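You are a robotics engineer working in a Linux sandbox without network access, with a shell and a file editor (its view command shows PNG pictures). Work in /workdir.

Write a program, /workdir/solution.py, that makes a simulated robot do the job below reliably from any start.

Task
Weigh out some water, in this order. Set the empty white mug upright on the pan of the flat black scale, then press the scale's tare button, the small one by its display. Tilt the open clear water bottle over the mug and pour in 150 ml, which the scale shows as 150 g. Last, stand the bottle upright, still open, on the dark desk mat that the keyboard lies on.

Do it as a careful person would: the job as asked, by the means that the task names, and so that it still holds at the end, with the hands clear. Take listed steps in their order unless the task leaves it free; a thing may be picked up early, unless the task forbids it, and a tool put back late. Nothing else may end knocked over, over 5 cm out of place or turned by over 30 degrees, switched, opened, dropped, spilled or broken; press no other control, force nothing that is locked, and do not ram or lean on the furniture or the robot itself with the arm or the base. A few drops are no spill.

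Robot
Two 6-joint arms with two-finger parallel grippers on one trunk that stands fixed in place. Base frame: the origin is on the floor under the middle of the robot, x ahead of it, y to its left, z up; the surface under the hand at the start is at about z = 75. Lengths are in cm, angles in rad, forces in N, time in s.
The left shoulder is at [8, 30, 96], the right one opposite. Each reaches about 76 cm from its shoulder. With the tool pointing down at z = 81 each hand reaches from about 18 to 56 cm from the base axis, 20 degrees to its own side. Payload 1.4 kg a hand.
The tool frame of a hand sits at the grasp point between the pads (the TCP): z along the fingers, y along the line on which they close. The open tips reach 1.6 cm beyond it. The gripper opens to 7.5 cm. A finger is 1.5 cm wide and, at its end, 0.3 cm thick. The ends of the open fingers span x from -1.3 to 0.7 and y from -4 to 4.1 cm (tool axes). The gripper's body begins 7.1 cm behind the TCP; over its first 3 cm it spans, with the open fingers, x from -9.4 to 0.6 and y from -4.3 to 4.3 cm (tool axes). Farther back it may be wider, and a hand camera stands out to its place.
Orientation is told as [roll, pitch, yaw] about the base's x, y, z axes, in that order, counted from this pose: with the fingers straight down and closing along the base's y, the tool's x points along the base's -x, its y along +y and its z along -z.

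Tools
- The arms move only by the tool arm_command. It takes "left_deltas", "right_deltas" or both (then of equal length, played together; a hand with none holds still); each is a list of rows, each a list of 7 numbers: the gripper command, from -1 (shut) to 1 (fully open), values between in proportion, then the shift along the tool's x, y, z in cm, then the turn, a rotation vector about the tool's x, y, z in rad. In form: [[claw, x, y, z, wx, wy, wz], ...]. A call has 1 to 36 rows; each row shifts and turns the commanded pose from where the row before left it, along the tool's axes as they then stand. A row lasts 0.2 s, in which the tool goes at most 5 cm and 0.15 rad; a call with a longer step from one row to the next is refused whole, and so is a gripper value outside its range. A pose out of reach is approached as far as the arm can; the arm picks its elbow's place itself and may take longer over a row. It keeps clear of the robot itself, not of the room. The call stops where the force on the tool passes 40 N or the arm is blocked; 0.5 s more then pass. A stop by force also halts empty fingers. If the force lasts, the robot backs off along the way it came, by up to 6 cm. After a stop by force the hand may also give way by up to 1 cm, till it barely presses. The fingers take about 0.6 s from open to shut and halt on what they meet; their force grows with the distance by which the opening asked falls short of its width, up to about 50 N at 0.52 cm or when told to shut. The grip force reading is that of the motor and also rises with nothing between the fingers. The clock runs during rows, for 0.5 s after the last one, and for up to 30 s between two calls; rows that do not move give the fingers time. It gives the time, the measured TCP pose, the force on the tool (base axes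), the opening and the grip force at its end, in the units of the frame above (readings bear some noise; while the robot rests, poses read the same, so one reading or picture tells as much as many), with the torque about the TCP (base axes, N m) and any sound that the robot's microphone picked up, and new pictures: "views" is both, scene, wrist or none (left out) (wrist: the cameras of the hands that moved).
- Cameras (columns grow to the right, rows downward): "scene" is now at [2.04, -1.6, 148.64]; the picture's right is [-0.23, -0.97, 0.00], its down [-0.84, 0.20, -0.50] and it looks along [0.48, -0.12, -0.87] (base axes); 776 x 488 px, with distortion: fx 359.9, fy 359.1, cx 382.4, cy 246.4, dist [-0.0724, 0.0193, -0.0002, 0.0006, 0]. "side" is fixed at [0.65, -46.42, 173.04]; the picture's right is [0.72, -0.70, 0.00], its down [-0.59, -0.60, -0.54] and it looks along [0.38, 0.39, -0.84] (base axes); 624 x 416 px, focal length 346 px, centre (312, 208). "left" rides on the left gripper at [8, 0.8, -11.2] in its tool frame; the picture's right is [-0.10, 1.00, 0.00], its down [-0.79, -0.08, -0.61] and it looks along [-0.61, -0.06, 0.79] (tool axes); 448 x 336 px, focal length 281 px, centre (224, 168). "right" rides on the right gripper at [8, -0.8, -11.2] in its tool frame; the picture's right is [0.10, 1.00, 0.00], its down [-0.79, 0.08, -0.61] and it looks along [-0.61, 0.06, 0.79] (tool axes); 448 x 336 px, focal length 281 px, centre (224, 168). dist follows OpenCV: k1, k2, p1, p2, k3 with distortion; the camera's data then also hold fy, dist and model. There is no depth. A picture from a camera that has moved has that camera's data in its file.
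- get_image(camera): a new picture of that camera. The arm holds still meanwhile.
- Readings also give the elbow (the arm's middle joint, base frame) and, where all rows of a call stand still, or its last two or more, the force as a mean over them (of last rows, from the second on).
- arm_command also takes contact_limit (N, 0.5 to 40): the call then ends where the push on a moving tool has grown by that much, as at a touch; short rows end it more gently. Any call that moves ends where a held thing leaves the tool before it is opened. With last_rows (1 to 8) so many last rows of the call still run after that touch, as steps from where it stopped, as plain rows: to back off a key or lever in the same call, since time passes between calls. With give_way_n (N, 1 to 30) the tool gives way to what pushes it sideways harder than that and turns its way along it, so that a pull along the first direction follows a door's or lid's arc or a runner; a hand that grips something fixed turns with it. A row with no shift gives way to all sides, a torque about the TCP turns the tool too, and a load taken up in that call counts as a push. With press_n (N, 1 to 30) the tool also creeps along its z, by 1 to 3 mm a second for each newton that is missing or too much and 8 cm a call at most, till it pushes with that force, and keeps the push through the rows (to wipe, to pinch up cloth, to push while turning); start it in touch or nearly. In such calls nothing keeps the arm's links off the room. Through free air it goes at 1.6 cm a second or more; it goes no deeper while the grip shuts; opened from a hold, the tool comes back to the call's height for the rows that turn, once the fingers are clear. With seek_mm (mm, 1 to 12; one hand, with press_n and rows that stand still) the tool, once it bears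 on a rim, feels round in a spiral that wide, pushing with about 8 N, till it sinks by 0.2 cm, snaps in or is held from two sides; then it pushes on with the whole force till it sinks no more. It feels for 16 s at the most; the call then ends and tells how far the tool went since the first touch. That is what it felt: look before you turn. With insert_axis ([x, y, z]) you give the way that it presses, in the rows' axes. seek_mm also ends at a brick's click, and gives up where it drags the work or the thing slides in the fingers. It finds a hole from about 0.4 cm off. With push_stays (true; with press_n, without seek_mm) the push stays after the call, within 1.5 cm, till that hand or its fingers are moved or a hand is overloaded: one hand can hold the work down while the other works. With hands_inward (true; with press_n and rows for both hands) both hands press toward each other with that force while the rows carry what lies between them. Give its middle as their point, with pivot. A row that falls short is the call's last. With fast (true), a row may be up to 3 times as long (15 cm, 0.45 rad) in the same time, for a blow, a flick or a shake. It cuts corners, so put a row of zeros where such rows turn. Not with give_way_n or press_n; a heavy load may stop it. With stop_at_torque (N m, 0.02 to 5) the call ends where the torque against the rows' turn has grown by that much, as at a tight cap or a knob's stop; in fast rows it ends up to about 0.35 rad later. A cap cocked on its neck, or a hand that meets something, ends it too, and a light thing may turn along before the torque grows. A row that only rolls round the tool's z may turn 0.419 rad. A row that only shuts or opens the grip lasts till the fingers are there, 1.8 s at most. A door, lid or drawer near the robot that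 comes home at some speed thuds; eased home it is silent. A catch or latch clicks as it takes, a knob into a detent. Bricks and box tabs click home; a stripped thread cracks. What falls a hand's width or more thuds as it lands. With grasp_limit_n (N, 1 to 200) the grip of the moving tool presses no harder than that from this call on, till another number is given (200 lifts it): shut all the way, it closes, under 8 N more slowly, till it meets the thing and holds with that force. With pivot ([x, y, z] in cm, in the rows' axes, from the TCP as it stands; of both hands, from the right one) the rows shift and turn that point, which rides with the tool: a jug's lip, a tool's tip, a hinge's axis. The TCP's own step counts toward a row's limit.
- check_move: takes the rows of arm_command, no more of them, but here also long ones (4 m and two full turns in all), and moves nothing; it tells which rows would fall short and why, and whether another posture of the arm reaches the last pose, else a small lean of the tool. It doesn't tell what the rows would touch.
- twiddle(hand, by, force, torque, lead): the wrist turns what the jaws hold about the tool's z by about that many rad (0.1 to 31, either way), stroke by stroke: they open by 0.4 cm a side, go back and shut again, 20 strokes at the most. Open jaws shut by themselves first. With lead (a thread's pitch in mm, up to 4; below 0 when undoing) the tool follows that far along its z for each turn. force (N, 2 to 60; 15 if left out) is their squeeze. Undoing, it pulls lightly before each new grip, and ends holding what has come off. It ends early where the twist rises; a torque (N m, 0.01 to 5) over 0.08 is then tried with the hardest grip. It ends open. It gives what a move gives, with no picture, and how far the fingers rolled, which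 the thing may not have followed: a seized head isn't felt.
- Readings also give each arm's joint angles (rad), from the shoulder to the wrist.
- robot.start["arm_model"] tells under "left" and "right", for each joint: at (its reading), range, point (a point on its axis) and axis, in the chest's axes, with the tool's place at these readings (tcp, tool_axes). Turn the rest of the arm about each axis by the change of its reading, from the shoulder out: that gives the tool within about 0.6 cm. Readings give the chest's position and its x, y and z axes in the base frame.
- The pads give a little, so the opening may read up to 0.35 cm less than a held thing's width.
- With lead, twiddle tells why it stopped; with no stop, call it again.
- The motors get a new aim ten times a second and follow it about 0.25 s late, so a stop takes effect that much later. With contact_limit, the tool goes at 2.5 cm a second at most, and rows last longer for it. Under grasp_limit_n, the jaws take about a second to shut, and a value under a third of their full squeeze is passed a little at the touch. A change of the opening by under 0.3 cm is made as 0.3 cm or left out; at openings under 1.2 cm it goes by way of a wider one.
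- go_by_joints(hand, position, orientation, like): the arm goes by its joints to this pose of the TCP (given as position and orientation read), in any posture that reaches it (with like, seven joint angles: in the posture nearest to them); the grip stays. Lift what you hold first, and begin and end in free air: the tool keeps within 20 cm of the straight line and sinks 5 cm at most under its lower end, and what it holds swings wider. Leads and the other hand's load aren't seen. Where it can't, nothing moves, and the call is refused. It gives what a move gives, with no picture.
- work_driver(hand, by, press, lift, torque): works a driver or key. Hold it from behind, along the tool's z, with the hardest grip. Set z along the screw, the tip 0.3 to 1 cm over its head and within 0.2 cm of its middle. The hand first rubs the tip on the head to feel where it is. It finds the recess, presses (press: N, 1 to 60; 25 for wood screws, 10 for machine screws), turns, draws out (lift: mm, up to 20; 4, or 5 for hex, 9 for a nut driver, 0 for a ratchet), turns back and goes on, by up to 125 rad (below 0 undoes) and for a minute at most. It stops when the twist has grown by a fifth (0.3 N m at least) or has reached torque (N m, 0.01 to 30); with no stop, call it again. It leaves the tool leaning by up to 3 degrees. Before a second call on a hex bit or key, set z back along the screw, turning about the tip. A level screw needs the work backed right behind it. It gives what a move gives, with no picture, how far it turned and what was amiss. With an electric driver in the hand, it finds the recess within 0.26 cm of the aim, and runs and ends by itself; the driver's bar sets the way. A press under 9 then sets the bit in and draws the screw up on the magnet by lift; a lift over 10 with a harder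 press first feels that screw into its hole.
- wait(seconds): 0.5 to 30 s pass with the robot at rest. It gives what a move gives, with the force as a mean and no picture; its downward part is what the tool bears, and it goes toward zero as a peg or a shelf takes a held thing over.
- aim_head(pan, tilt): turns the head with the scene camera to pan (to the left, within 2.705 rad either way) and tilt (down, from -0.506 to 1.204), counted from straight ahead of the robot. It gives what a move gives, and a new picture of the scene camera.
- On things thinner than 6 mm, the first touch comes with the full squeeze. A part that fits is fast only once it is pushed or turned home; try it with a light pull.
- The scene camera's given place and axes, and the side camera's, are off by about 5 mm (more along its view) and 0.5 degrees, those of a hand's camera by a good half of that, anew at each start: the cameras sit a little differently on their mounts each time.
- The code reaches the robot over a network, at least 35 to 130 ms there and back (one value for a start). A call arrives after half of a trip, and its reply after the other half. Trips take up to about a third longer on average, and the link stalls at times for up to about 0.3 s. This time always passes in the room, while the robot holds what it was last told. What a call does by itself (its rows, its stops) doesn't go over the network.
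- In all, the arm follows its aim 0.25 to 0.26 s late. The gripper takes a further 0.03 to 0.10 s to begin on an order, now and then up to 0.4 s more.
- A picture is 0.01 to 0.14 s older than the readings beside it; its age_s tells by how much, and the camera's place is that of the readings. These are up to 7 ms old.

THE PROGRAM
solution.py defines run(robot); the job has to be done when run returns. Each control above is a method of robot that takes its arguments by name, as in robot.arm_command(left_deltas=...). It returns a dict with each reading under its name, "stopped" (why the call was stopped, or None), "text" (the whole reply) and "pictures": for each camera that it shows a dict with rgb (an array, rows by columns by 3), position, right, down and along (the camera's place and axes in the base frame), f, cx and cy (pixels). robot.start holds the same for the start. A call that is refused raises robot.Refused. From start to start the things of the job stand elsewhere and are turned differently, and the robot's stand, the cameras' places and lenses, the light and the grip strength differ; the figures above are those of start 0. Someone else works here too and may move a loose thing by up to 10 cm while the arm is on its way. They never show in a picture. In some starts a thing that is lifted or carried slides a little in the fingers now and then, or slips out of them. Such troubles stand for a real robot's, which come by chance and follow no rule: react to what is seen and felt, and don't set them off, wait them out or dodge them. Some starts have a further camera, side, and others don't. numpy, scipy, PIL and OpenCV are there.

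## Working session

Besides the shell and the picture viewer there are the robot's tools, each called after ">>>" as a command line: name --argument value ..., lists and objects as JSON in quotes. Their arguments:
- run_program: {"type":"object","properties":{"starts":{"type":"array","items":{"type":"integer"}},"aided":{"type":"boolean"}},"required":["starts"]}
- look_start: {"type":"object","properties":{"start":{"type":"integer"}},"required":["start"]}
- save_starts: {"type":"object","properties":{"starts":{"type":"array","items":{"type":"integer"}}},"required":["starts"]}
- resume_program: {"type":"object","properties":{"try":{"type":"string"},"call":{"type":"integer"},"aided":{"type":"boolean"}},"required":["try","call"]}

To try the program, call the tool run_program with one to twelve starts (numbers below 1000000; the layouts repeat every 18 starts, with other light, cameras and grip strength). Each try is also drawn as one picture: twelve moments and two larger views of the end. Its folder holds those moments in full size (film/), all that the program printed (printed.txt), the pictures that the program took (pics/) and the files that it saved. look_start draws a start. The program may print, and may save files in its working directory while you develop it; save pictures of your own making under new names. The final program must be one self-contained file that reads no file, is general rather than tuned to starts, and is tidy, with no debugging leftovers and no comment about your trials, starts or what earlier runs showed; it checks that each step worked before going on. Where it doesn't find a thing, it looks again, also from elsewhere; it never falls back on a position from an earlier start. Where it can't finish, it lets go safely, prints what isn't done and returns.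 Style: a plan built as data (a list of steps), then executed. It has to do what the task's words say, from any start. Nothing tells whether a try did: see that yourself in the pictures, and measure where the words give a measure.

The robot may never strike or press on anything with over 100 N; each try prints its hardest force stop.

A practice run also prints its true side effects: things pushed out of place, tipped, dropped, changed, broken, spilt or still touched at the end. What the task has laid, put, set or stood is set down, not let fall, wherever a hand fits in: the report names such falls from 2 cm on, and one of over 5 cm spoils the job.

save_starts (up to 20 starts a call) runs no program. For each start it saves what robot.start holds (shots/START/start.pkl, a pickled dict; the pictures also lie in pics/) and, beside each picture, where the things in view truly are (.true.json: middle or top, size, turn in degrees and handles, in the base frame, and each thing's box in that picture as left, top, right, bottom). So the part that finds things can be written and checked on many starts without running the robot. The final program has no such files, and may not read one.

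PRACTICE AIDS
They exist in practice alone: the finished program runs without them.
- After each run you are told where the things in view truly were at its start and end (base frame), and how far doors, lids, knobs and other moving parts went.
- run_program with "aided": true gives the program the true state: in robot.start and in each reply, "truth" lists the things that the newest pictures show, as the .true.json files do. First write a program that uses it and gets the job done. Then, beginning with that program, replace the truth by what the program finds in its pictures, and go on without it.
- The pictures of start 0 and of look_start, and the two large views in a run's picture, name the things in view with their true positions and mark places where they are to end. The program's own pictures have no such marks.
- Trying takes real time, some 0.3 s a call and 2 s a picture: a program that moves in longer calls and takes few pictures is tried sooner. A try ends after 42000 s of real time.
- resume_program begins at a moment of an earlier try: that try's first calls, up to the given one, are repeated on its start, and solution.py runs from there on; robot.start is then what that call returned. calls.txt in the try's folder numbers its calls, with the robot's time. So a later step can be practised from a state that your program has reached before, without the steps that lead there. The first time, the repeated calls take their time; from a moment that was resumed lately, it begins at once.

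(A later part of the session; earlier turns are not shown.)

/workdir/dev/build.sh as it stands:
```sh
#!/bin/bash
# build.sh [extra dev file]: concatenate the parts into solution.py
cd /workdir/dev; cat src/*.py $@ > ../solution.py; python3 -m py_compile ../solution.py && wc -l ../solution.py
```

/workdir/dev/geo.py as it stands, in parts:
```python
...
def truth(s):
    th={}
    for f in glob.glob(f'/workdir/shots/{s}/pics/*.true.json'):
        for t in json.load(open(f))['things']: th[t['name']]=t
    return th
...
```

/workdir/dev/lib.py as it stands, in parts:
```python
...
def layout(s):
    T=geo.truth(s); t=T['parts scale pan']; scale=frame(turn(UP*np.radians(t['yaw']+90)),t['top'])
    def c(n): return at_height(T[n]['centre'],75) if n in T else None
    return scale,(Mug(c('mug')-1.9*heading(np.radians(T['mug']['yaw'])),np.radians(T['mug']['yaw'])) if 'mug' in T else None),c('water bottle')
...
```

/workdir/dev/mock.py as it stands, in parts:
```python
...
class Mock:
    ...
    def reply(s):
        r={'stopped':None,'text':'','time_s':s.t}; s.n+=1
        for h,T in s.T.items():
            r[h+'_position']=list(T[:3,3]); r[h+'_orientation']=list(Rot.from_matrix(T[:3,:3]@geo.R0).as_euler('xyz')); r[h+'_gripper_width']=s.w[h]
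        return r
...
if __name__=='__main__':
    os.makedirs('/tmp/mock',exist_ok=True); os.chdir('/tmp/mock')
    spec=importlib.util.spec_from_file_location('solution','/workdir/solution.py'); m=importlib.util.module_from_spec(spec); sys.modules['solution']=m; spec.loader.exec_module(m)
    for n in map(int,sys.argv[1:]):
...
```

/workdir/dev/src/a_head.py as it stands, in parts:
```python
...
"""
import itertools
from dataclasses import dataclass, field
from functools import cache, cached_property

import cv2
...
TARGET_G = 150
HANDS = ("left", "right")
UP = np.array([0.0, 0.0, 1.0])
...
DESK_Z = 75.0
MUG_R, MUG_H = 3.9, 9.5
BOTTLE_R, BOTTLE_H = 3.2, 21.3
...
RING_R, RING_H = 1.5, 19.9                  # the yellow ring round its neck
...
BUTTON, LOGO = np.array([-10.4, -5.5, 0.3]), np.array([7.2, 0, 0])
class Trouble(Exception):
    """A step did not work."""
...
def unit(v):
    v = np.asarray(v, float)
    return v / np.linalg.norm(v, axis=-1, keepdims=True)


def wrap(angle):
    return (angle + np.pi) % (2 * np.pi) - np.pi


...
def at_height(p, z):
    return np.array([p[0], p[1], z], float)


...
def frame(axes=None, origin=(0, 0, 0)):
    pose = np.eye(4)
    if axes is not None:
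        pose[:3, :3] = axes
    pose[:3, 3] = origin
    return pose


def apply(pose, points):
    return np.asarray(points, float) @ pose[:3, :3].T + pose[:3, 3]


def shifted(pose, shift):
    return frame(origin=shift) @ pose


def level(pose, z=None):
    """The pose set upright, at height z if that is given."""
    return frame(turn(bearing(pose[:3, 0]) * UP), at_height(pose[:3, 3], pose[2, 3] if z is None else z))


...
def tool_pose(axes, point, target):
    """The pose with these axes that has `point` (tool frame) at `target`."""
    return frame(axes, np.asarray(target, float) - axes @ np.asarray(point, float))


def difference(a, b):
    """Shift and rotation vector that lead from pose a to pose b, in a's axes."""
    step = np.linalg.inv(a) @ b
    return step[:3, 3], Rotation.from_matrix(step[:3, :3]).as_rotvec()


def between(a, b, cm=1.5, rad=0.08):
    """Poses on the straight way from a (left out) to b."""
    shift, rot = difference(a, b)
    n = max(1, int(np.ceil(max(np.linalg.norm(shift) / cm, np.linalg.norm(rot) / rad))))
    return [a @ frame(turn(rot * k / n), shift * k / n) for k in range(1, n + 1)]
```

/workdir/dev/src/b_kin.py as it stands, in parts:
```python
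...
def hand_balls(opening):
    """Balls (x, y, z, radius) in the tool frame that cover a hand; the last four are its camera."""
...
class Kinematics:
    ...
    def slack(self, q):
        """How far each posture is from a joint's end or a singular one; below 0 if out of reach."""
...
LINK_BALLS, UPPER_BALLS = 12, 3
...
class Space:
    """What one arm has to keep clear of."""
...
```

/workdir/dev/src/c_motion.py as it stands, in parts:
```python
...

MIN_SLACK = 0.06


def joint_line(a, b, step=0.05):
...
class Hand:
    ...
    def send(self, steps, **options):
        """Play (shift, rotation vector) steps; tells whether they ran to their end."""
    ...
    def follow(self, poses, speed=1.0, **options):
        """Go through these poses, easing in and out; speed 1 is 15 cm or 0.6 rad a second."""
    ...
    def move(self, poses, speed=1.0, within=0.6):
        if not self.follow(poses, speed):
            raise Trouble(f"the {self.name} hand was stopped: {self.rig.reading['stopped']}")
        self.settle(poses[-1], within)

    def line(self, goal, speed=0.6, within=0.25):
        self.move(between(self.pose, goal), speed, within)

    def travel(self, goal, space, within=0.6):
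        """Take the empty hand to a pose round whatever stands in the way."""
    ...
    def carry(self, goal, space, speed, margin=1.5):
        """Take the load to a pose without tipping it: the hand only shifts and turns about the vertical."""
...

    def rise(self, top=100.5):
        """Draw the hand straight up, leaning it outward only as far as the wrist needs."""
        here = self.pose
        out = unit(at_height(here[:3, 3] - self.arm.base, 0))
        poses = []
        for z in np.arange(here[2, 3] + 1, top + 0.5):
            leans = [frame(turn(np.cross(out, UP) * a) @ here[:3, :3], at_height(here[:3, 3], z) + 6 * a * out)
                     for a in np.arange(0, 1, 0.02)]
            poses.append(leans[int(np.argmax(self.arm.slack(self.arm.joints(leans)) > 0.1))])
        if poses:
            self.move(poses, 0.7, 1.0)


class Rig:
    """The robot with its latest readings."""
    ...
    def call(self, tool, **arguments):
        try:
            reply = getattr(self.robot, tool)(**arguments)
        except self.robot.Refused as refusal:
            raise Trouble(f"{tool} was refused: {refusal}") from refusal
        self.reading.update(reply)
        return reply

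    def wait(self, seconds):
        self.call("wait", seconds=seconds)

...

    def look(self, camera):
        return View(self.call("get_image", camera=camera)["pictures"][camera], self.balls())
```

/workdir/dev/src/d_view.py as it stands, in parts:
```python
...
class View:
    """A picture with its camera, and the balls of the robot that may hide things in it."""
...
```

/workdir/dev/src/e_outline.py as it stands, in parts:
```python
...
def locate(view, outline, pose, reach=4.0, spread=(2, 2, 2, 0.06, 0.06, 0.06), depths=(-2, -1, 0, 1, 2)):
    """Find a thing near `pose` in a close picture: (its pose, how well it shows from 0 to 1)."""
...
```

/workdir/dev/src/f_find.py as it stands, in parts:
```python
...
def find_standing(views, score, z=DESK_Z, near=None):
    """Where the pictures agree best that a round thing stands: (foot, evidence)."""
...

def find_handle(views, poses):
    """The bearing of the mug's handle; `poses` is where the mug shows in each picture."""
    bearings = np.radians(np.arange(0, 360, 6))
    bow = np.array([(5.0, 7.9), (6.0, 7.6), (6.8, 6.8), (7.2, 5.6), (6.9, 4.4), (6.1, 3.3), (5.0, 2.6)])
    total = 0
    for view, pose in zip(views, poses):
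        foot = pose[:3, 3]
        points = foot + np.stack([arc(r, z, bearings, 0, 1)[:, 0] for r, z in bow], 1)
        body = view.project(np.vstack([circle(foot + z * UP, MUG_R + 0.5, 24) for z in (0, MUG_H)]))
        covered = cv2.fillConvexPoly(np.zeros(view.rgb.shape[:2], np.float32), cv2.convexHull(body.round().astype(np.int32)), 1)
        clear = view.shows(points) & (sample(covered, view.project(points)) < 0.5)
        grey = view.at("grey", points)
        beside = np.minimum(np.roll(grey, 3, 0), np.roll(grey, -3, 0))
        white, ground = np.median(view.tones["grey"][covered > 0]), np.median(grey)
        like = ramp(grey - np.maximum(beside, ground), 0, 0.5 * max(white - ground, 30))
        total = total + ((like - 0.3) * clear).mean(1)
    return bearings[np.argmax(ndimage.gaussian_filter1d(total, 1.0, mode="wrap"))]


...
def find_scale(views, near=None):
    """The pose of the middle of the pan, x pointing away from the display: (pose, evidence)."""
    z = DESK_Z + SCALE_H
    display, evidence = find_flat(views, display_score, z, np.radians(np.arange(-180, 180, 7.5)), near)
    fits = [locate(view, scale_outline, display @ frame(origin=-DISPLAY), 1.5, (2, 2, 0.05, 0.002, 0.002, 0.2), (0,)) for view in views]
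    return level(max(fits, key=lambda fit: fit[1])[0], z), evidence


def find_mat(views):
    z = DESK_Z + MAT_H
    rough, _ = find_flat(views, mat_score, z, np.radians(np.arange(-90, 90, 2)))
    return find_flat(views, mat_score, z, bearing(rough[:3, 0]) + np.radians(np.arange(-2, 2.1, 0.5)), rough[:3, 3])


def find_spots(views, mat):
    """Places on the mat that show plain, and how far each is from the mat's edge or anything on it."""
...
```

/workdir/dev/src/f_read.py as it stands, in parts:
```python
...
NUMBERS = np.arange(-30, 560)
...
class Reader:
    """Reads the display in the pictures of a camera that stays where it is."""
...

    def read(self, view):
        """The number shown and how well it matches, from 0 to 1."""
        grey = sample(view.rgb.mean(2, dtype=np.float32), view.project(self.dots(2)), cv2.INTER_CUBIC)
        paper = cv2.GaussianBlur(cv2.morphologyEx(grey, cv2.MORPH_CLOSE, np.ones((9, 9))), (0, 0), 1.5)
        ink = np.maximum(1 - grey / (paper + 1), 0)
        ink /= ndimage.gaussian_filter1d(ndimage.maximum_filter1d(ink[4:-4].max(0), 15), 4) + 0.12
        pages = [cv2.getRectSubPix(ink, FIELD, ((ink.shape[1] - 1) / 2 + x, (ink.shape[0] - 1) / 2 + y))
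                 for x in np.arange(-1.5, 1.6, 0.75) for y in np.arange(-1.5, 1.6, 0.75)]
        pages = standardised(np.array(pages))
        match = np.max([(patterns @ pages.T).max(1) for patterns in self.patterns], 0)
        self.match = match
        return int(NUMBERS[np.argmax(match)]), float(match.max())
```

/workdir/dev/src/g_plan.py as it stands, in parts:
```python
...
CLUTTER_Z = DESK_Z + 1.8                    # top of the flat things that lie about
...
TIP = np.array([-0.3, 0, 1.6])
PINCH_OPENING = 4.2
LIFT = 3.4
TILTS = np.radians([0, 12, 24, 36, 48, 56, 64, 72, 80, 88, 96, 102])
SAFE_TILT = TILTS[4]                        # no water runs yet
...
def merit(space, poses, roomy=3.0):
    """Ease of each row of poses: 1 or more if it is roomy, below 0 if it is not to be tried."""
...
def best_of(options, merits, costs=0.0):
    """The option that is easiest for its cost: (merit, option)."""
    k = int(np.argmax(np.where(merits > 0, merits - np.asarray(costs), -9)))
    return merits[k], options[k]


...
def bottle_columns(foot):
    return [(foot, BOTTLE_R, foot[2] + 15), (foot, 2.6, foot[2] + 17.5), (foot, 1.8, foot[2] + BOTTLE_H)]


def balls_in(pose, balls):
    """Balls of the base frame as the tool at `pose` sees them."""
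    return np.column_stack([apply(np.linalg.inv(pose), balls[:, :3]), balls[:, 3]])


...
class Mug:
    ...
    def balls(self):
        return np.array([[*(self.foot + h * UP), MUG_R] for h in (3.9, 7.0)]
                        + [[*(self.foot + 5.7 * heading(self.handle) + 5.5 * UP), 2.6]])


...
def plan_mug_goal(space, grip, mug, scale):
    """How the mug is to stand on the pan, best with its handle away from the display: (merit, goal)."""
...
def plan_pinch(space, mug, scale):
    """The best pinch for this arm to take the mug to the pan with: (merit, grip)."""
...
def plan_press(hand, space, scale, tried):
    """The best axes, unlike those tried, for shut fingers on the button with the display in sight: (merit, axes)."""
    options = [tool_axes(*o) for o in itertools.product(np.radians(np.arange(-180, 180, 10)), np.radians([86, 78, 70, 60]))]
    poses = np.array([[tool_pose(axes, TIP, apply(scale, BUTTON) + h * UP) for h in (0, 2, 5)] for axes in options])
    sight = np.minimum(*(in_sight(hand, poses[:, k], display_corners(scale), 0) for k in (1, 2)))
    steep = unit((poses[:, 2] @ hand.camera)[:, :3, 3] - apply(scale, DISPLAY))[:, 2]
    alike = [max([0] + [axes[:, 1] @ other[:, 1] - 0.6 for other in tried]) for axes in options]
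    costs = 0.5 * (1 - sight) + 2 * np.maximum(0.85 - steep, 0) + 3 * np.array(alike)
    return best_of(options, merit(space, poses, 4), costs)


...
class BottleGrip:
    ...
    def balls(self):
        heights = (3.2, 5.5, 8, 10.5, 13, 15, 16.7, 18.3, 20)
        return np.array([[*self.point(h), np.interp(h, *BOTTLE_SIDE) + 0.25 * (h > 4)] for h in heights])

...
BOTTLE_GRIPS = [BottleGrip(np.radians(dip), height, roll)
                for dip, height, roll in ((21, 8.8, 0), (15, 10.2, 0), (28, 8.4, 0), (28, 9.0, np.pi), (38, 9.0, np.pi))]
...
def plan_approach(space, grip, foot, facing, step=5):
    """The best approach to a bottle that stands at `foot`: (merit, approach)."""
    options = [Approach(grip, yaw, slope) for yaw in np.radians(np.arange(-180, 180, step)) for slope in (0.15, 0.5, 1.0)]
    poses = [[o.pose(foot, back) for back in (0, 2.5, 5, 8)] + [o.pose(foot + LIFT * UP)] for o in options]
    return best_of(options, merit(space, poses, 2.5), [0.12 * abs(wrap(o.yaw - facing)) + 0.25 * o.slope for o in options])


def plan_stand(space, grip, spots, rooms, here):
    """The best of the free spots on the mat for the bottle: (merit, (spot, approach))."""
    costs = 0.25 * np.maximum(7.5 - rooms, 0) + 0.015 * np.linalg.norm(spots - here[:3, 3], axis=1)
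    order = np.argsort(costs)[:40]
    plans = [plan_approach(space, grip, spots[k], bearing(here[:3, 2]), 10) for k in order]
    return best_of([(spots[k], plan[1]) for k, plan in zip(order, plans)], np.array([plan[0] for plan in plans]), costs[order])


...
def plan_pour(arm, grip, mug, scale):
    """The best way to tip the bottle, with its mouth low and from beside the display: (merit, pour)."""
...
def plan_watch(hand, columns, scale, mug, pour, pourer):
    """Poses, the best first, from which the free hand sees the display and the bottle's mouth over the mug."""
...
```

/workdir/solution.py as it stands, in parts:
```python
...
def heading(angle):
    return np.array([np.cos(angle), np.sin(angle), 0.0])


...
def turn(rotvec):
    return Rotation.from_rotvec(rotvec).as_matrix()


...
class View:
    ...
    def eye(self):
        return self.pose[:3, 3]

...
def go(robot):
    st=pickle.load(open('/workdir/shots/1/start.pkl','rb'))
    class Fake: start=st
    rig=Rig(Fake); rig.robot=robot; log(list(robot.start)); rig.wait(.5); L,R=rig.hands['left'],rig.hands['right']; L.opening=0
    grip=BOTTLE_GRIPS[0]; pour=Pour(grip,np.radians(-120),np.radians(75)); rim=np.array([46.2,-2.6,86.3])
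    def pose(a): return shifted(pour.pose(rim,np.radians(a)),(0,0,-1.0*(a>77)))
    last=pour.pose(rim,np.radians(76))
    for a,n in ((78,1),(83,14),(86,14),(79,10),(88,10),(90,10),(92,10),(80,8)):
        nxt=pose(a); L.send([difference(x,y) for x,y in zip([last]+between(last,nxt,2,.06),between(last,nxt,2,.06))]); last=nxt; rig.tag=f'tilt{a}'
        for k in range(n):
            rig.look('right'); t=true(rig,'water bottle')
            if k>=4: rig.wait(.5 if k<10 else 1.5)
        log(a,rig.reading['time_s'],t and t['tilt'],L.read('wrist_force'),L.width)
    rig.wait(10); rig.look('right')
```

```bash
cd /workdir/dev; python3 - <<'E'
p='src/g_plan.py'; s=open(p).read()
s=s.replace("return best_of(options, merit(space, poses, 4), costs)","return best_of(options, merit(space, poses, 2.5), costs)")
open(p,'w').write(s)
p='src/f_read.py'; s=open(p).read()
s=s.replace('''    def read(self, view):
        """The number shown and how well it matches, from 0 to 1."""''','''    def read(self, view, expected):
        """The number shown, or None if it is not legible; a near tie goes to the one nearer `expected`."""''')
s=s.replace('''        self.match = match
        return int(NUMBERS[np.argmax(match)]), float(match.max())
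''','''        best = np.argmax(match - np.minimum(0.0003 * abs(NUMBERS - expected), 0.03))
        return int(NUMBERS[best]) if match[best] > 0.78 else None
''')
open(p,'w').write(s)
p='src/c_motion.py'; s=open(p).read()
s=s.replace('''    def rise(self, top=100.5):
        """Draw the hand straight up, leaning it outward only as far as the wrist needs."""
        here = self.pose
''','''    def lower(self, rest):
        """Bring the load down till it bears on what is below, which should be with the hand at `rest`."""
        for _ in range(3):
            before = self.pose[2, 3]
            if self.follow(between(self.pose, shifted(rest, -1.3 * UP)), 0.25, contact_limit=9):
                return
            if self.pose[2, 3] < rest[2, 3] + 0.5 or before - self.pose[2, 3] < 0.4:
                return

    def rise(self):
        """Draw the hand straight up over all that stands, leaning it outward only as far as the wrist needs."""
        here = self.pose
        centres, radii = self.balls()
        top = here[2, 3] + FREE_Z + 1.5 - (centres[:, 2] - radii)[LINK_BALLS:].min()
''')
s=s.replace('''MIN_SLACK = 0.06
''','''MIN_SLACK = 0.06
FREE_Z = DESK_Z + BOTTLE_H + 0.7            # nothing within reach stands higher
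''')
s=s.replace('''    def look(self, camera):
        return View(self.call("get_image", camera=camera)["pictures"][camera], self.balls())
''','''    def look(self, camera):
        picture = self.call("get_image", camera=camera)["pictures"][camera]
        return View(picture, self.balls(), 13 if camera in HANDS else 5)

    def look_round(self):
        return [self.look(camera) for camera in self.room_cameras]
''')
open(p,'w').write(s)
E
cat > src/h_job.py <<'E'


# ---------------------------------------------------------------- pouring

class Post:
    """A hand's camera at rest over the scale, with where the display and the mug show from there."""

    def __init__(self, hand, scale, mug):
        self.hand, view = hand, hand.rig.look(hand.name)
        self.scale, panel_quality = locate(view, panel_outline, scale, 5.0, PANEL_SPREAD, (-3, -1.5, 0, 1.5, 3))
        self.mug, mug_quality = locate(view, mug_outline, frame(origin=mug.foot), 5.0)
        self.reader = Reader(view, self.scale)
        self.good = panel_quality > 0.55 and mug_quality > 0.35 and self.reader.read(view, 0) is not None

    def look(self):
        return self.hand.rig.look(self.hand.name)

    def steady_reading(self, expected):
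        """What the display shows once it has come to rest."""
        last = None
        for _ in range(6):
            self.hand.rig.wait(0.8)
            grams = self.reader.read(self.look(), expected)
            if grams is not None and last is not None and abs(grams - last) <= 1:
                return grams
            last = grams
        raise Trouble("the display shows no steady number")


class Spout:
    """Tips the bottle over the mug, and keeps its mouth in place by sightings of the ring on its neck."""

    def __init__(self, hand, pour, rim):
        self.hand, self.pour, self.rim, self.tilt = hand, pour, rim, 0.0
        self.offset, self.spread = np.zeros(3), 1.5 ** 2 * np.eye(3)       # the true place less the read one

    def pose(self, tilt):
        return self.pour.pose(self.rim - self.offset, tilt)

    def bottle(self):
        return shifted(self.hand.pose @ np.linalg.inv(self.pour.grip.pose(np.zeros(3), 0)), self.offset)

    def miss(self):
        return self.pour.mouth(self.rim, self.tilt) - apply(self.bottle(), BOTTLE_H * UP)

    def sight(self, post, view, reach):
        """Weigh in one sighting, which tells little along the line of sight; says whether the ring showed."""
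        expected = shifted(self.bottle(), apply(post.mug, MUG_H * UP) - self.rim)
        found, quality = locate(view, ring_outline, expected, reach, depths=(0,))
        self.spread = self.spread + 0.12 ** 2 * np.eye(3)
        if quality < 0.45:
            return False
        ring = apply(found, RING_H * UP)
        ray = unit(ring - view.eye)
        gain = self.spread @ np.linalg.inv(self.spread + 0.2 ** 2 * np.eye(3) + 5.0 ** 2 * np.outer(ray, ray))
        self.offset = self.offset + gain @ (ring - apply(expected, RING_H * UP))
        self.spread = self.spread - gain @ self.spread
        return True

    def swing(self, tilt, speed):
        tilts = np.linspace(self.tilt, tilt, 2 + int(abs(tilt - self.tilt) / 0.07))[1:]
        self.tilt = max(self.tilt, tilt)
        self.hand.move([self.pose(a) for a in tilts], speed, 0.35)
        self.tilt = tilt

    def nudge(self, *steps):
        """Tip on by these angles, a row for each, and take up half of the mouth's miss."""
        miss = self.miss()
        size = np.linalg.norm(miss)
        mend = miss * min(0.5, 0.7 / size) if size > 0.3 else np.zeros(3)
        tilts = self.tilt + np.cumsum([0, *steps])
        poses = [self.pose(tilts[0])] + [shifted(self.pose(a), mend) for a in tilts[1:]]
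        self.tilt = tilts[-1]
        if not self.hand.send([difference(a, b) for a, b in zip(poses, poses[1:])]):
            raise Trouble(f"the pouring hand was stopped: {self.hand.rig.reading['stopped']}")

    def run(self, post, grams):
        """Let the water run at a rate that falls as the display nears the target, then cut it off."""
        start, flow, period, unread = grams, 0.0, 1.1, 0
        clock = self.hand.rig.reading["time_s"] - period
        while self.tilt < TILTS[-1]:
            view, now = post.look(), self.hand.rig.reading["time_s"]
            period, clock = max(now - clock, 0.5), now
            shown = post.reader.read(view, grams + flow * period)
            unread = unread + 1 if shown is None else 0
            if unread > 1 or (shown is not None and shown < grams - 15):
                break
            gained = flow * period if shown is None else shown - grams
            grams, flow = grams + gained, max(0.3 * flow + 0.7 * gained / period, 0)
            left = TARGET_G - grams
            if left <= flow * (RUN_ON + period / 2) + 0.5:
                break
            wanted = np.clip((left - 8) / 3.5, 3.5, 11)
            if grams < start + 2:
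                degrees = min(2.0, 0.5 + left / 60)
            else:
                degrees = 0.5 * (np.sqrt(wanted / WEIR) - np.sqrt(flow / WEIR)) + wanted * period / GRAMS_PER_DEGREE
            self.sight(post, view, 1.5)
            self.nudge(np.radians(np.clip(degrees, -2.5, 2.0)))
        self.nudge(*np.radians([-6, -4]))


RUN_ON = 0.5                # s for which water still arrives after the picture that ends the pour
WEIR = 1.8                  # g/s that run for each squared degree of tilt beyond the brim
GRAMS_PER_DEGREE = 20.0
PANEL_SPREAD = (2, 2, 2, 0.06, 0.06, 0.12)


# ---------------------------------------------------------------- the steps of the job

PARKS = ((0.9, -0.45, 1.5, 1.3, 0, 0), (1.7, -0.45, 1.5, 1.3, 0, 0))       # joints of the left arm
LOOKOUTS = [(swivel, 0.0, 1.35, 1.35, 0, 0) for swivel in (-0.6, 0.0, 0.7)]


@dataclass
class Hold:
    """A thing in a hand."""
    hand: Hand
    what: str
    widths: tuple               # readings of the opening that show it between the fingers
    opening: float              # the opening that frees it
    away: np.ndarray            # the hand's way off it, in the tool frame
    home: np.ndarray            # the hand's pose where it took the thing
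    error: np.ndarray           # that pose as the planned one sees it

    @property
    def firm(self):
        return self.widths[0] < self.hand.width < self.widths[1]

    def check(self):
        if not self.firm:
            raise Trouble(f"the {self.what} is not between the fingers")


class Job:
    """What is known of the desk and what has been done, with the actions of the plan."""

    def __init__(self, robot):
        self.rig, self.facts, self.surveys = Rig(robot), set(), 0
        self.scale = self.spots = self.mug = self.bottle = None
        self.mug_sightings, self.posts = [], []
        self.hold = self.grip = self.pourer = self.pour = self.post = self.spout = None
        self.grams = 0

    # ---- looking

    def columns(self):
        held = self.hold.what if self.hold else None
        return (self.mug.columns if held != "mug" else []) + (bottle_columns(self.bottle) if held != "bottle" else [])

    def raise_to(self, hand, posture):
        q = np.array(posture) * (1 if hand.name == "left" else -1, 1, 1, 1, 1, 1)
        hand.travel(hand.arm.poses(q)[0], hand.space(floor=FREE_Z), 1.5)

    def park(self, posture=PARKS[0]):
        for hand in self.rig.hands.values():
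            hand.rise()
        for hand in self.rig.hands.values():
            hand.opening = 7.5
            self.raise_to(hand, posture)

    def viewpoints(self):
        """Pictures of the desk, in batches that take more and more effort."""
        self.park()
        yield self.rig.look_round()
        if "head pan, tilt" in self.rig.reading:
            ahead, tilt = self.rig.reading["head pan, tilt"]
            views = []
            for pan in (ahead + 0.6, ahead - 0.6):
                self.rig.call("aim_head", pan=pan, tilt=tilt)
                views.append(self.rig.look("scene"))
            self.rig.call("aim_head", pan=ahead, tilt=tilt)
            yield views
        self.park(PARKS[1])
        yield self.rig.look_round()
        for hand in self.rig.hands.values():
            views = []
            for posture in LOOKOUTS:
                self.raise_to(hand, posture)
                views.append(self.rig.look(hand.name))
            self.raise_to(hand, PARKS[0])
            yield views

    def recognise(self, views):
        """Note the things that these pictures show; returns the names of those still unknown."""
        doubt = 0.08 * (len(views) - 1)
        scale, evidence = find_scale(views)
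        if evidence > 0.45 + doubt:
            self.scale = scale
        mat, evidence = find_mat(views)
        spots, rooms = find_spots(views, mat)
        if evidence > 0.45 + doubt and (rooms > 5.5).any():
            self.spots = spots, rooms
        foot, evidence = find_standing(views, bottle_score)
        self.bottle = foot if evidence > 0.55 + doubt else None
        foot, evidence = find_standing(views, mug_score)
        if self.scale is not None and np.linalg.norm(foot - self.scale[:3, 3]) < 7:
            foot, evidence = find_standing(views, mug_score, self.scale[2, 3], foot)
        self.mug = None
        if evidence > 0.55 + doubt:
            upright = (2, 2, 0.05, 0.002, 0.002, 0.002)
            self.mug_sightings = [(view, locate(view, mug_shadow, frame(origin=foot), 1.5, upright, (0,))[0]) for view in views]
            self.mug = Mug(foot, find_handle(self.mug_sightings))
        things = {"scale": self.scale, "mat": self.spots, "bottle": self.bottle, "mug": self.mug}
        return [name for name, thing in things.items() if thing is None]

    def survey(self):
        """Find all things; the more often that has to be done, the more viewpoints it takes."""
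        views, missing = [], []
        self.surveys += 1
        for effort, batch in enumerate(self.viewpoints(), 2):
            views += batch
            missing = self.recognise(views)
            if not missing and effort >= self.surveys:
                break
        if missing:
            raise Trouble(f"no picture shows the {' or the '.join(missing)}")
        if np.linalg.norm(self.mug.foot - self.scale[:3, 3]) > 4:
            self.facts.discard("mug set")

    def follow_bottle(self):
        """Note where the bottle stands now, if the room's cameras show it somewhere else."""
        foot, evidence = find_standing(self.rig.look_round(), bottle_score, near=self.bottle)
        if evidence > 0.6 and np.linalg.norm(foot - self.bottle) > 2.5:
            self.bottle = foot

    def sight(self, hand, what, outline, pose, spread=(2, 2, 2, 0.06, 0.06, 0.06)):
        view = self.rig.look(hand.name)
        found, quality = locate(view, outline, pose, 4.0, spread)
        if quality < 0.38:
            raise Trouble(f"the hand's camera does not see the {what} where it should be")
        return view, found

    def close_in(self, hand, what, outline, pose, station, gaps, **options):
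        """Lead the hand through station(gap) for each gap, sighting anew the thing that should be at `pose`.

        Returns the motion that takes `pose` to where the thing last showed."""
        gaps, guess = list(gaps), pose
        for _ in range(len(gaps) + 4):
            _, found = self.sight(hand, what, outline, guess, **options)
            fix, guess = found @ np.linalg.inv(pose), level(found)
            if np.linalg.norm(difference(hand.pose, fix @ station(gaps[0]))[0]) < 0.5 + 0.14 * gaps[0]:
                gaps.pop(0)
            if not gaps:
                return fix
            hand.line(fix @ station(gaps[0]), 0.5)
        raise Trouble(f"the {what} does not stay in its place")

    # ---- holding

    def best_hand(self, plan):
        """The hand for which plan(hand) gives the highest merit, with the plan for it."""
        plans = {hand: plan(hand) for hand in self.rig.hands.values()}
        hand = max(plans, key=lambda h: plans[h][0] - 0.5 * (h.pose[2, 3] > FREE_Z + 3) * (plans[h][0] > 0))
        if plans[hand][0] <= 0:
            raise Trouble("neither hand has room for it")
        return hand, plans[hand][1]

    def take(self, hold, force, load, lift):
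        hand, self.hold = hold.hand, hold
        hand.grip(0, grasp_limit_n=force)
        hold.check()
        hand.load = load
        hand.line(shifted(hold.home, lift * UP), 0.35, 0.4)
        hold.check()

    def carry_over(self, rest, above):
        hand = self.hold.hand
        hand.carry(shifted(rest, above * UP), hand.space(self.columns()), 0.5)
        self.hold.check()

    def release(self):
        hold, self.hold = self.hold, None
        hold.hand.load = None
        hold.hand.grip(hold.opening)
        hold.hand.line(hold.hand.pose @ frame(origin=hold.away), 0.35, 1.0)

    def let_go(self):
        """Stand whatever is held where it came from, or failing that where it is, and draw the hand off."""
        self.facts -= {"found", "mug held", "watching", "bottle held"}
        spout, self.spout, hold = self.spout, None, self.hold
        if hold is None:
            return
        if hold.firm:
            with suppress(Trouble):
                if spout is not None:
                    spout.swing(0, 0.6)
                self.carry_over(hold.home, LIFT)
            hold.hand.lower(frame(hold.hand.pose[:3, :3], at_height(hold.hand.pose[:3, 3], hold.home[2, 3])))
        self.release()

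    # ---- the mug

    def pick_mug(self):
        if self.grams == 0:
            self.facts.discard("tared")
        for _ in range(3):
            hand, grip = self.best_hand(lambda h: plan_pinch(
                h.space(bottle_columns(self.bottle), hand_balls(PINCH_OPENING), CLUTTER_Z), self.mug, self.scale))
            hand.opening = PINCH_OPENING
            hand.travel(grip.pose(self.mug, 7), hand.space(self.columns(), floor=CLUTTER_Z))
            view, found = self.sight(hand, "mug", mug_outline, frame(origin=self.mug.foot))
            self.mug_sightings.append((view, found))
            before = self.mug.handle
            self.mug = Mug(at_height(apply(found, MUG_H * UP), self.mug.foot[2]), find_handle(self.mug_sightings))
            if abs(wrap(self.mug.handle - before)) < 0.35:
                break
        hand.line(grip.pose(self.mug, 7))
        mug = frame(origin=self.mug.foot)
        fix = self.close_in(hand, "mug", mug_outline, mug, lambda gap: grip.pose(self.mug, gap), (7, 3.5))
        hand.line(fix @ grip.pose(self.mug), 0.4)
        self.mug = Mug(at_height(apply(fix, self.mug.rim), self.mug.foot[2]), self.mug.handle)
        self.grip, here = grip, hand.pose
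        hold = Hold(hand, "mug", (0.2, 1.3), PINCH_OPENING, 7 * here[2, :3], here, np.linalg.inv(grip.pose(self.mug)) @ here)
        self.take(hold, 200, balls_in(here, self.mug.balls), 4.2)

    def follow_scale(self, hand):
        """Note where the scale lies now, by the hand's camera or else the room's; says whether that is elsewhere."""
        found, quality = locate(self.rig.look(hand.name), scale_outline, self.scale, 4.0, PANEL_SPREAD)
        if quality < 0.6:
            found, evidence = find_scale(self.rig.look_round(), self.scale[:3, 3])
            if evidence < 0.55:
                return False
        moved = np.linalg.norm((found - self.scale)[:2, 3]) > 1.2
        if moved:
            self.scale = level(found, self.scale[2, 3])
        return moved

    def set_mug(self):
        hand = self.hold.hand
        for attempt in range(3):
            ease, goal = plan_mug_goal(hand.space(self.columns(), hand_balls(PINCH_OPENING), CLUTTER_Z), self.grip, self.mug, self.scale)
            if ease <= 0:
                raise Trouble("the pan is out of reach")
            rest = self.grip.pose(goal) @ self.hold.error
            self.carry_over(rest, 2.4)
            if attempt == 2 or not self.follow_scale(hand):
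                break
        hand.lower(rest)
        self.mug = goal
        self.release()
        _, found = self.sight(hand, "mug", mug_outline, frame(origin=goal.foot))
        if np.linalg.norm((apply(found, MUG_H * UP) - goal.rim)[:2]) > 2.5:
            raise Trouble("the mug does not stand where it was set")

    def tare(self):
        tried = []
        for depth, force in ((0.9, 14), (1.2, 18), (1.5, 22), (1.5, 22)):
            hand, axes = self.best_hand(lambda h: plan_press(h, h.space(self.columns(), hand_balls(0), 70), self.scale, tried))
            tried.append(axes)
            scale = self.scale

            def station(gap):
                return tool_pose(axes, TIP, apply(scale, BUTTON) + gap * UP)

            hand.opening = 0
            hand.travel(station(5), hand.space(self.columns(), floor=CLUTTER_Z))
            try:
                fix = self.close_in(hand, "display", panel_outline, scale, station, (5, 2), spread=PANEL_SPREAD)
            except Trouble:
                if len(tried) > 1:
                    raise
                continue
            hand.line(fix @ station(1.3), 0.4, 0.2)
            hand.follow(between(hand.pose, fix @ station(-depth)), 0.25, contact_limit=force)
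            hand.line(fix @ station(5), 0.5, 1.0)
            self.scale = level(fix @ scale, scale[2, 3])
            self.rig.wait(1.0)
            view, found = self.sight(hand, "display", panel_outline, self.scale, PANEL_SPREAD)
            grams = Reader(view, found).read(view, 0)
            if grams is not None and abs(grams) <= 1:
                return
        raise Trouble("the display does not go to zero")

    # ---- the bottle

    def plan_pouring(self, hand):
        """The first grip with which this hand has room to take the bottle and pour, or else the best: (merit, pour)."""
        best = -1, None
        for grip in BOTTLE_GRIPS:
            ease, _ = plan_approach(Space(hand.arm, hand_balls(7.5), self.mug.columns), grip, self.bottle, 0)
            if ease > max(best[0], 0) and best[0] < 0.7:
                room, pour = plan_pour(hand.arm, grip, self.mug, self.scale)
                best = max(best, (min(ease, room), pour), key=lambda plan: plan[0])
        return best

    def apart(self, hand, poses, other):
        """Those poses from which the hand's camera sees the mug from another side than from `other`."""
        mouth = self.mug.rim + 4 * UP
        ray = unit((other @ hand.camera)[:3, 3] - mouth)
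        return [pose for pose in poses if unit((pose @ hand.camera)[:3, 3] - mouth) @ ray < np.cos(0.45)]

    def take_post(self, hand, poses):
        """Bring the hand to the first of these poses from which the display and the mug show well."""
        for _ in range(4):
            if not poses:
                break
            with suppress(Trouble):
                hand.travel(poses[0], hand.space(self.columns(), floor=CLUTTER_Z), 1.0)
                self.post = Post(hand, self.scale, self.mug)
                if self.post.good:
                    return
            poses = [pose for pose in poses if np.linalg.norm((pose - poses[0]) @ hand.camera[:, 3]) > 4]
        raise Trouble("no place is found from which the display and the mug show")

    def check_mug(self, post):
        """Make sure that the mug stands on the pan, and note where."""
        place = apply(np.linalg.inv(post.scale) @ post.mug, np.zeros(3))
        if abs(place[:2]).max() > 3.6:
            raise Trouble("the mug is not on the pan")
        foot = at_height(apply(self.scale, place), self.scale[2, 3])
        if np.linalg.norm(foot - self.mug.foot) > 1.8:
            self.mug = Mug(foot, self.mug.handle)

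    def watch(self):
        self.follow_bottle()
        plans = {hand: self.plan_pouring(hand) for hand in self.rig.hands.values()}
        watcher, self.pourer = sorted(plans, key=lambda hand: plans[hand][0])
        ease, self.pour = plans[self.pourer]
        if ease <= 0:
            raise Trouble("neither hand has room to take the bottle and pour")
        if self.pourer.pose[2, 3] < FREE_Z:
            self.pourer.rise()
            self.raise_to(self.pourer, PARKS[0])
        self.posts = plan_watch(watcher, self.columns(), self.scale, self.mug, self.pour, self.pourer)
        watcher.opening = 7.5
        self.take_post(watcher, self.posts and self.apart(watcher, self.posts, self.posts[0]) + self.posts)
        self.check_mug(self.post)
        if self.grams == 0 and abs(self.post.steady_reading(0)) > 2:
            self.facts.discard("tared")
            raise Trouble("the display does not show zero")

    def pick_bottle(self):
        hand, grip, foot = self.pourer, self.pour.grip, self.bottle
        hand.opening = 7.5
        space = hand.space(self.mug.columns, hand_balls(7.5))
        ease, approach = plan_approach(space, grip, foot, self.pour.toward + self.pour.twist)
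        if ease <= 0:
            raise Trouble("the hand has no room at the bottle")
        gaps = [8, 4.2]
        for gap in (12, 17):
            if merit(space, [[approach.pose(foot, back) for back in (gap - 2, gap)]])[0] < 0.4:
                break
            gaps.insert(0, gap)
        hand.travel(approach.pose(foot, gaps[0]), hand.space(self.columns(), hand_balls(7.5)))
        away = np.linalg.solve(approach.pose(foot), approach.pose(foot, 8))[:3, 3]
        try:
            fix = self.close_in(hand, "bottle", bottle_outline, frame(origin=foot), lambda gap: approach.pose(foot, gap), gaps)
        except Trouble:
            if np.linalg.norm((hand.pose[:3, 3] - foot)[:2]) < 7:
                hand.line(hand.pose @ frame(origin=away / 2), 0.35, 1.0)
            raise
        hand.line(fix @ approach.pose(foot), 0.3)
        self.bottle, here = at_height(apply(fix, foot + grip.height * UP), foot[2]), hand.pose
        error = np.linalg.inv(approach.pose(self.bottle)) @ here
        self.take(Hold(hand, "bottle", (3.5, 7.0), 7.5, away, here, error), 25, grip.balls, LIFT)

    def pour_water(self):
        hand, watcher = self.pourer, self.post.hand
        hand.carry(self.pour.pose(self.mug.rim, 0), hand.space(self.columns()), 0.5)
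        self.hold.check()
        self.post = Post(watcher, self.scale, self.mug)
        self.check_mug(self.post)
        self.spout = spout = Spout(hand, self.pour, self.mug.rim)
        spout.swing(SAFE_TILT, 0.5)
        self.hold.check()
        seen = spout.sight(self.post, self.post.look(), 4.0)
        self.take_post(watcher, self.apart(watcher, self.posts, watcher.pose) + [watcher.pose])
        if not (spout.sight(self.post, self.post.look(), 4.0) or seen):
            raise Trouble("the bottle's mouth does not show over the mug")
        spout.swing(SAFE_TILT, 0.4)
        for _ in range(5):
            self.grams = self.post.steady_reading(TARGET_G if self.grams else 0)
            if self.grams >= TARGET_G - 3:
                break
            self.hold.check()
            before, self.grams = self.grams, max(self.grams, 1)
            spout.run(self.post, before)
        spout.swing(0, 0.5)
        self.spout = None
        self.grams = self.post.steady_reading(TARGET_G)
        if self.grams < TARGET_G - 5:
            raise Trouble(f"the scale shows only {self.grams} g")

    def stand_bottle(self):
        hand = self.hold.hand
        self.hold.check()
        space = hand.space(self.columns(), hand_balls(7.5), DESK_Z + 1)
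        ease, (spot, approach) = plan_stand(space, self.pour.grip, *self.spots, hand.pose)
        if ease <= 0:
            raise Trouble("no free place on the mat is within reach")
        rest = approach.pose(spot) @ self.hold.error
        self.carry_over(rest, 3.0)
        hand.lower(rest)
        self.hold.away = np.linalg.solve(approach.pose(spot), approach.pose(spot, 8))[:3, 3]
        self.bottle = spot
        self.release()
        _, found = self.sight(hand, "bottle", bottle_outline, frame(origin=spot))
        if np.linalg.norm((apply(found, self.pour.grip.height * UP) - spot)[:2]) > 2.5:
            raise Trouble("the bottle does not stand where it was set")


# ---------------------------------------------------------------- the plan

@dataclass
class Step:
    words: str
    action: Callable
    result: str                 # the fact that it brings about
    serves: str = None          # the fact that makes it needless

    def due(self, facts):
        return self.result not in facts and self.serves not in facts


PLAN = [
    Step("find the scale, the mug, the bottle and the mat", Job.survey, "found", serves="bottle set"),
    Step("pick up the mug", Job.pick_mug, "mug held", serves="mug set"),
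    Step("set the mug on the scale's pan", Job.set_mug, "mug set"),
    Step("press the tare button", Job.tare, "tared"),
    Step("bring a camera over the display", Job.watch, "watching", serves="poured"),
    Step("pick up the bottle", Job.pick_bottle, "bottle held", serves="bottle set"),
    Step(f"pour in {TARGET_G} g", Job.pour_water, "poured"),
    Step("stand the bottle on the mat", Job.stand_bottle, "bottle set"),
    Step("draw the hands clear", Job.park, "clear"),
]
MOST_SETBACKS = 7


def run(robot):
    job, setbacks = Job(robot), 0
    while (due := [step for step in PLAN if step.due(job.facts)]) and setbacks < MOST_SETBACKS:
        try:
            due[0].action(job)
            job.facts.add(due[0].result)
        except Trouble as trouble:
            print(f"Could not {due[0].words}: {trouble}.")
            setbacks += 1
            with suppress(Trouble):
                job.let_go()
    if due:
        with suppress(Trouble):
            job.park()
        print(f"Not done: {'; '.join(step.words for step in due)}.")
    else:
        print(f"Done; the scale shows {job.grams} g.")
E
python3 - <<'E'
p='/workdir/dev/src/a_head.py'; s=open(p).read()
s=s.replace("import itertools\n","import itertools\nfrom collections.abc import Callable\nfrom contextlib import suppress\n")
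open(p,'w').write(s)
p='/workdir/dev/src/f_find.py'; s=open(p).read()
s=s.replace('''def find_handle(views, poses):
    """The bearing of the mug's handle; `poses` is where the mug shows in each picture."""''','''def find_handle(sightings):
    """The bearing of the mug's handle, from pairs of a view and the mug's pose in it."""''')
s=s.replace("    for view, pose in zip(views, poses):\n        foot = pose[:3, 3]","    for view, pose in sightings:\n        foot = pose[:3, 3]")
open(p,'w').write(s)
E
cat > t17.py <<'E'
from lib import *
st=geo.start(1); rig=Rig(type('F',(),{'start':st})); L=rig.hands['left']
for q in list(PARKS)+LOOKOUTS:
    P=L.arm.poses(q)[0]; C=P@L.camera; c,r=L.arm.balls(q,hand_balls(7.5))
    print(q,P[:3,3],'cam',C[:3,3],C[:3,2],'hit',C[:3,3]+C[:3,2]*(75-C[2,3])/C[2,2],'low',(c[0,3:,2]-r[3:]).min().round(1),L.arm.slack(q))
print([k for k in st if k not in('pictures',)])
print([k for k in geo.start(0) if 'head' in k], geo.start(0).get('head pan, tilt'))
E
python3 t17.py
```

```text
(0.9, -0.45, 1.5, 1.3, 0, 0) [ 20.16  47.87 117.14] cam [ 11.13  37.73 119.28] [ 0.66  0.74 -0.12] hit [250.95 305.48  75.  ] low 115.0 [0.15]
(1.7, -0.45, 1.5, 1.3, 0, 0) [  3.05  52.62 117.14] cam [  4.04  39.08 119.28] [-0.07  0.99 -0.12] hit [-20.95 397.66  75.  ] low 115.0 [0.15]
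(-0.6, 0.0, 1.35, 1.35, 0, 0) [ 31.48  12.58 110.01] cam [ 22.01  19.99 116.67] [ 0.7  -0.55 -0.45] hit [ 86.18 -30.48  75.  ] low 108.7 [0.19]
(0.0, 0.0, 1.35, 1.35, 0, 0) [ 36.88  30.02 110.01] cam [ 24.88  30.79 116.67] [ 0.89 -0.06 -0.45] hit [106.34  25.37  75.  ] low 108.7 [0.19]
(0.7, 0.0, 1.35, 1.35, 0, 0) [ 29.61  49.92 110.01] cam [ 19.94  42.77 116.67] [ 0.72  0.53 -0.45] hit [85.74 91.11 75.  ] low 108.7 [0.19]
['stopped', 'text', 'time_s', 'left_position', 'left_orientation', 'left_wrist_force', 'left_wrist_torque', 'left_gripper_width', 'left_grasp_force', 'left_joint angles', 'left_elbow', 'right_position', 'right_orientation', 'right_wrist_force', 'right_wrist_torque', 'right_gripper_width', 'right_grasp_force', 'right_joint angles', 'right_elbow', 'chest position', 'chest axes', 'arm_model']
['head pan, tilt'] [-0.236, 1.049]
```

```bash
cd /workdir/dev; python3 - <<'E'
p='src/h_job.py'; s=open(p).read()
s=s.replace("(swivel, 0.0, 1.35, 1.35, 0, 0)","(swivel, -0.05, 1.55, 1.42, 0, 0)")
s=s.replace('''> 3.6:
            raise Trouble("the mug is not on the pan")''','''> 3.6:
            self.facts.discard("mug set")
            raise Trouble("the mug is not on the pan")''')
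open(p,'w').write(s)
E
python3 t17.py | head -5
cat > mock2.py <<'E'
# kinematic stand-in with perfect sight: catches coding and planning faults before a real try
import sys, os, importlib.util, numpy as np, geo, time, traceback
from mock import Mock
os.makedirs('/tmp/mock',exist_ok=True); os.chdir('/tmp/mock')
spec=importlib.util.spec_from_file_location('solution','/workdir/solution.py'); m=importlib.util.module_from_spec(spec); sys.modules['solution']=m; spec.loader.exec_module(m)
def layout(s):
    T=geo.truth(s); t=T['parts scale pan']; scale=m.frame(m.turn(m.UP*np.radians(t['yaw']+90)),t['top'])
    c=lambda n: m.at_height(T[n]['centre'],75)
    return scale,m.Mug(c('mug')-1.9*m.heading(np.radians(T['mug']['yaw'])),np.radians(T['mug']['yaw'])),c('water bottle')
G={}
class M(Mock):
    def arm_command(s,**k):
        t0=s.t; super().arm_command(**k); j=G.get('job')
        if j and j.hold: s.w[j.hold.hand.name]=.6 if j.hold.what=='mug' else 5.5
        s.flow(s.t-t0); return s.reply()
    def wait(s,seconds): s.flow(seconds); return super().wait(seconds)
    def flow(s,dt):
        j=G.get('job')
        if j and j.spout:
            t=np.degrees(np.arccos(np.clip(j.spout.bottle()[2,2],-1,1)))
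            for _ in range(20): G['m']+=1.8*max(t-76-G['m']/21,0)**2*dt/20
    def get_image(s,camera): s.t+=.15; G['pics']+=1; s.flow(.15); return super().get_image(camera)
def recognise(self,views):
    G['job']=self; self.scale,self.mug,self.bottle=layout(G['s'])
    P=m.apply(self.scale,[(x,y,-1.5) for x in(11,13,15,18,22) for y in(23,25,27,29)]); self.spots=P,np.full(len(P),7.); return []
m.Job.recognise=recognise; m.Job.follow_bottle=lambda s:None
m.locate=lambda view,o,pose,*a,**k:(pose,.8)
m.find_handle=lambda s:G['job'].mug.handle
class R:
    def __init__(s,*a): pass
    def read(s,v,e): return int(round(G['m']+(np.random.normal(0,1.5) if G['job'].spout and G['job'].spout.tilt>1.3+G['m']/1200 else 0)))
m.Reader=R
for n in map(int,sys.argv[1:]):
    G.update(s=n,m=0,job=None,pics=0); r=M(n); t=time.process_time(); print(n,end=' ')
    try: m.run(r)
    except Exception: traceback.print_exc()
    print('   calls',r.n,'pics',G['pics'],'t',round(r.t),'cpu',round(time.process_time()-t),'g',round(G['m'],1),flush=True)
E
./build.sh; (python3 mock2.py 0 1 2 3 4 5 6 7 8 > /tmp/a.txt 2>&1 &  python3 mock2.py 9 10 11 12 13 14 15 16 17 > /tmp/b.txt 2>&1; wait); cut -c1-200 /tmp/a.txt | head -50; cut -c1-200 /tmp/b.txt | head -50
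```

```text
(0.9, -0.45, 1.5, 1.3, 0, 0) [ 20.16  47.87 117.14] cam [ 11.13  37.73 119.28] [ 0.66  0.74 -0.12] hit [250.95 305.48  75.  ] low 115.0 [0.15]
(1.7, -0.45, 1.5, 1.3, 0, 0) [  3.05  52.62 117.14] cam [  4.04  39.08 119.28] [-0.07  0.99 -0.12] hit [-20.95 397.66  75.  ] low 115.0 [0.15]
(-0.6, -0.05, 1.55, 1.42, 0, 0) [ 27.19  15.52 105.67] cam [ 19.16  21.94 114.79] [ 0.6  -0.48 -0.64] hit [56.63 -8.17 75.  ] low 104.2 [0.12]
(0.0, -0.05, 1.55, 1.42, 0, 0) [ 31.68  30.02 105.67] cam [ 21.42  30.79 114.79] [ 0.77 -0.06 -0.64] hit [69.35 27.1  75.  ] low 104.2 [0.12]
(0.7, -0.05, 1.55, 1.42, 0, 0) [ 25.64  46.57 105.67] cam [ 17.3   40.55 114.79] [ 0.63  0.45 -0.64] hit [56.33 68.6  75.  ] low 104.2 [0.12]
1765 ../solution.py
0 Done; the scale shows 153 g.
   calls 155 pics 61 t 146 cpu 4 g 153.2
1 Done; the scale shows 152 g.
   calls 153 pics 60 t 143 cpu 4 g 151.8
2 Done; the scale shows 148 g.
   calls 151 pics 59 t 140 cpu 4 g 148.2
3 Done; the scale shows 157 g.
   calls 155 pics 61 t 148 cpu 4 g 157.5
4 Done; the scale shows 160 g.
   calls 161 pics 63 t 151 cpu 4 g 160.3
5 Could not pick up the bottle: the hand has no room at the bottle.
Could not pick up the bottle: the hand has no room at the bottle.
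Could not pick up the bottle: the hand has no room at the bottle.
Could not pick up the bottle: the hand has no room at the bottle.
Could not pick up the bottle: the hand has no room at the bottle.
Could not pick up the bottle: the hand has no room at the bottle.
Could not pick up the bottle: the hand has no room at the bottle.
Not done: find the scale, the mug, the bottle and the mat; bring a camera over the display; pick up the bottle; pour in 150 g; stand the bottle on the mat; draw the hands clear.
   calls 399 pics 122 t 514 cpu 21 g 0
6 Could not pick up the bottle: the right hand finds no free way.
Could not pick up the bottle: the right hand finds no free way.
Could not pick up the bottle: the right hand finds no free way.
Could not pick up the bottle: the right hand finds no free way.
Could not pick up the bottle: the right hand finds no free way.
Could not pick up the bottle: the right hand finds no free way.
Could not pick up the bottle: the right hand finds no free way.
Not done: find the scale, the mug, the bottle and the mat; bring a camera over the display; pick up the bottle; pour in 150 g; stand the bottle on the mat; draw the hands clear.
   calls 401 pics 122 t 529 cpu 38 g 0
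7 Done; the scale shows 150 g.
   calls 153 pics 60 t 145 cpu 4 g 150.4
8 Could not stand the bottle on the mat: no free place on the mat is within reach.
Done; the scale shows 156 g.
   calls 207 pics 72 t 221 cpu 5 g 156.1
9 Done; the scale shows 158 g.
   calls 155 pics 61 t 143 cpu 4 g 157.9
10 Done; the scale shows 153 g.
   calls 193 pics 79 t 179 cpu 3 g 153.1
11 Done; the scale shows 155 g.
   calls 153 pics 60 t 144 cpu 4 g 154.6
12 Done; the scale shows 154 g.
   calls 157 pics 62 t 145 cpu 4 g 154.5
13 Could not pick up the bottle: the hand has no room at the bottle.
Could not pick up the bottle: the hand has no room at the bottle.
Could not pick up the bottle: the hand has no room at the bottle.
Could not pick up the bottle: the hand has no room at the bottle.
Could not pick up the bottle: the hand has no room at the bottle.
Could not pick up the bottle: the hand has no room at the bottle.
Could not pick up the bottle: the hand has no room at the bottle.
Not done: find the scale, the mug, the bottle and the mat; bring a camera over the display; pick up the bottle; pour in 150 g; stand the bottle on the mat; draw the hands clear.
   calls 401 pics 122 t 538 cpu 20 g 0
14 Could not pick up the bottle: the hand has no room at the bottle.
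Could not pick up the bottle: the hand has no room at the bottle.
Could not pick up the bottle: the hand has no room at the bottle.
Could not pick up the bottle: the hand has no room at the bottle.
Could not pick up the bottle: the hand has no room at the bottle.
Could not pick up the bottle: the hand has no room at the bottle.
Could not pick up the bottle: the hand has no room at the bottle.
Not done: find the scale, the mug, the bottle and the mat; bring a camera over the display; pick up the bottle; pour in 150 g; stand the bottle on the mat; draw the hands clear.
   calls 401 pics 122 t 529 cpu 20 g 0
15 Done; the scale shows 151 g.
   calls 155 pics 61 t 146 cpu 4 g 150.5
16 Done; the scale shows 150 g.
   calls 155 pics 61 t 148 cpu 4 g 150.0
17 Could not pick up the bottle: the hand has no room at the bottle.
Could not pick up the bottle: the hand has no room at the bottle.
Could not pick up the bottle: the hand has no room at the bottle.
Could not pick up the bottle: the hand has no room at the bottle.
Could not pick up the bottle: the hand has no room at the bottle.
Could not pick up the bottle: the hand has no room at the bottle.
Could not pick up the bottle: the hand has no room at the bottle.
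Not done: find the scale, the mug, the bottle and the mat; bring a camera over the display; pick up the bottle; pour in 150 g; stand the bottle on the mat; draw the hands clear.
   calls 399 pics 122 t 518 cpu 20 g 0
```

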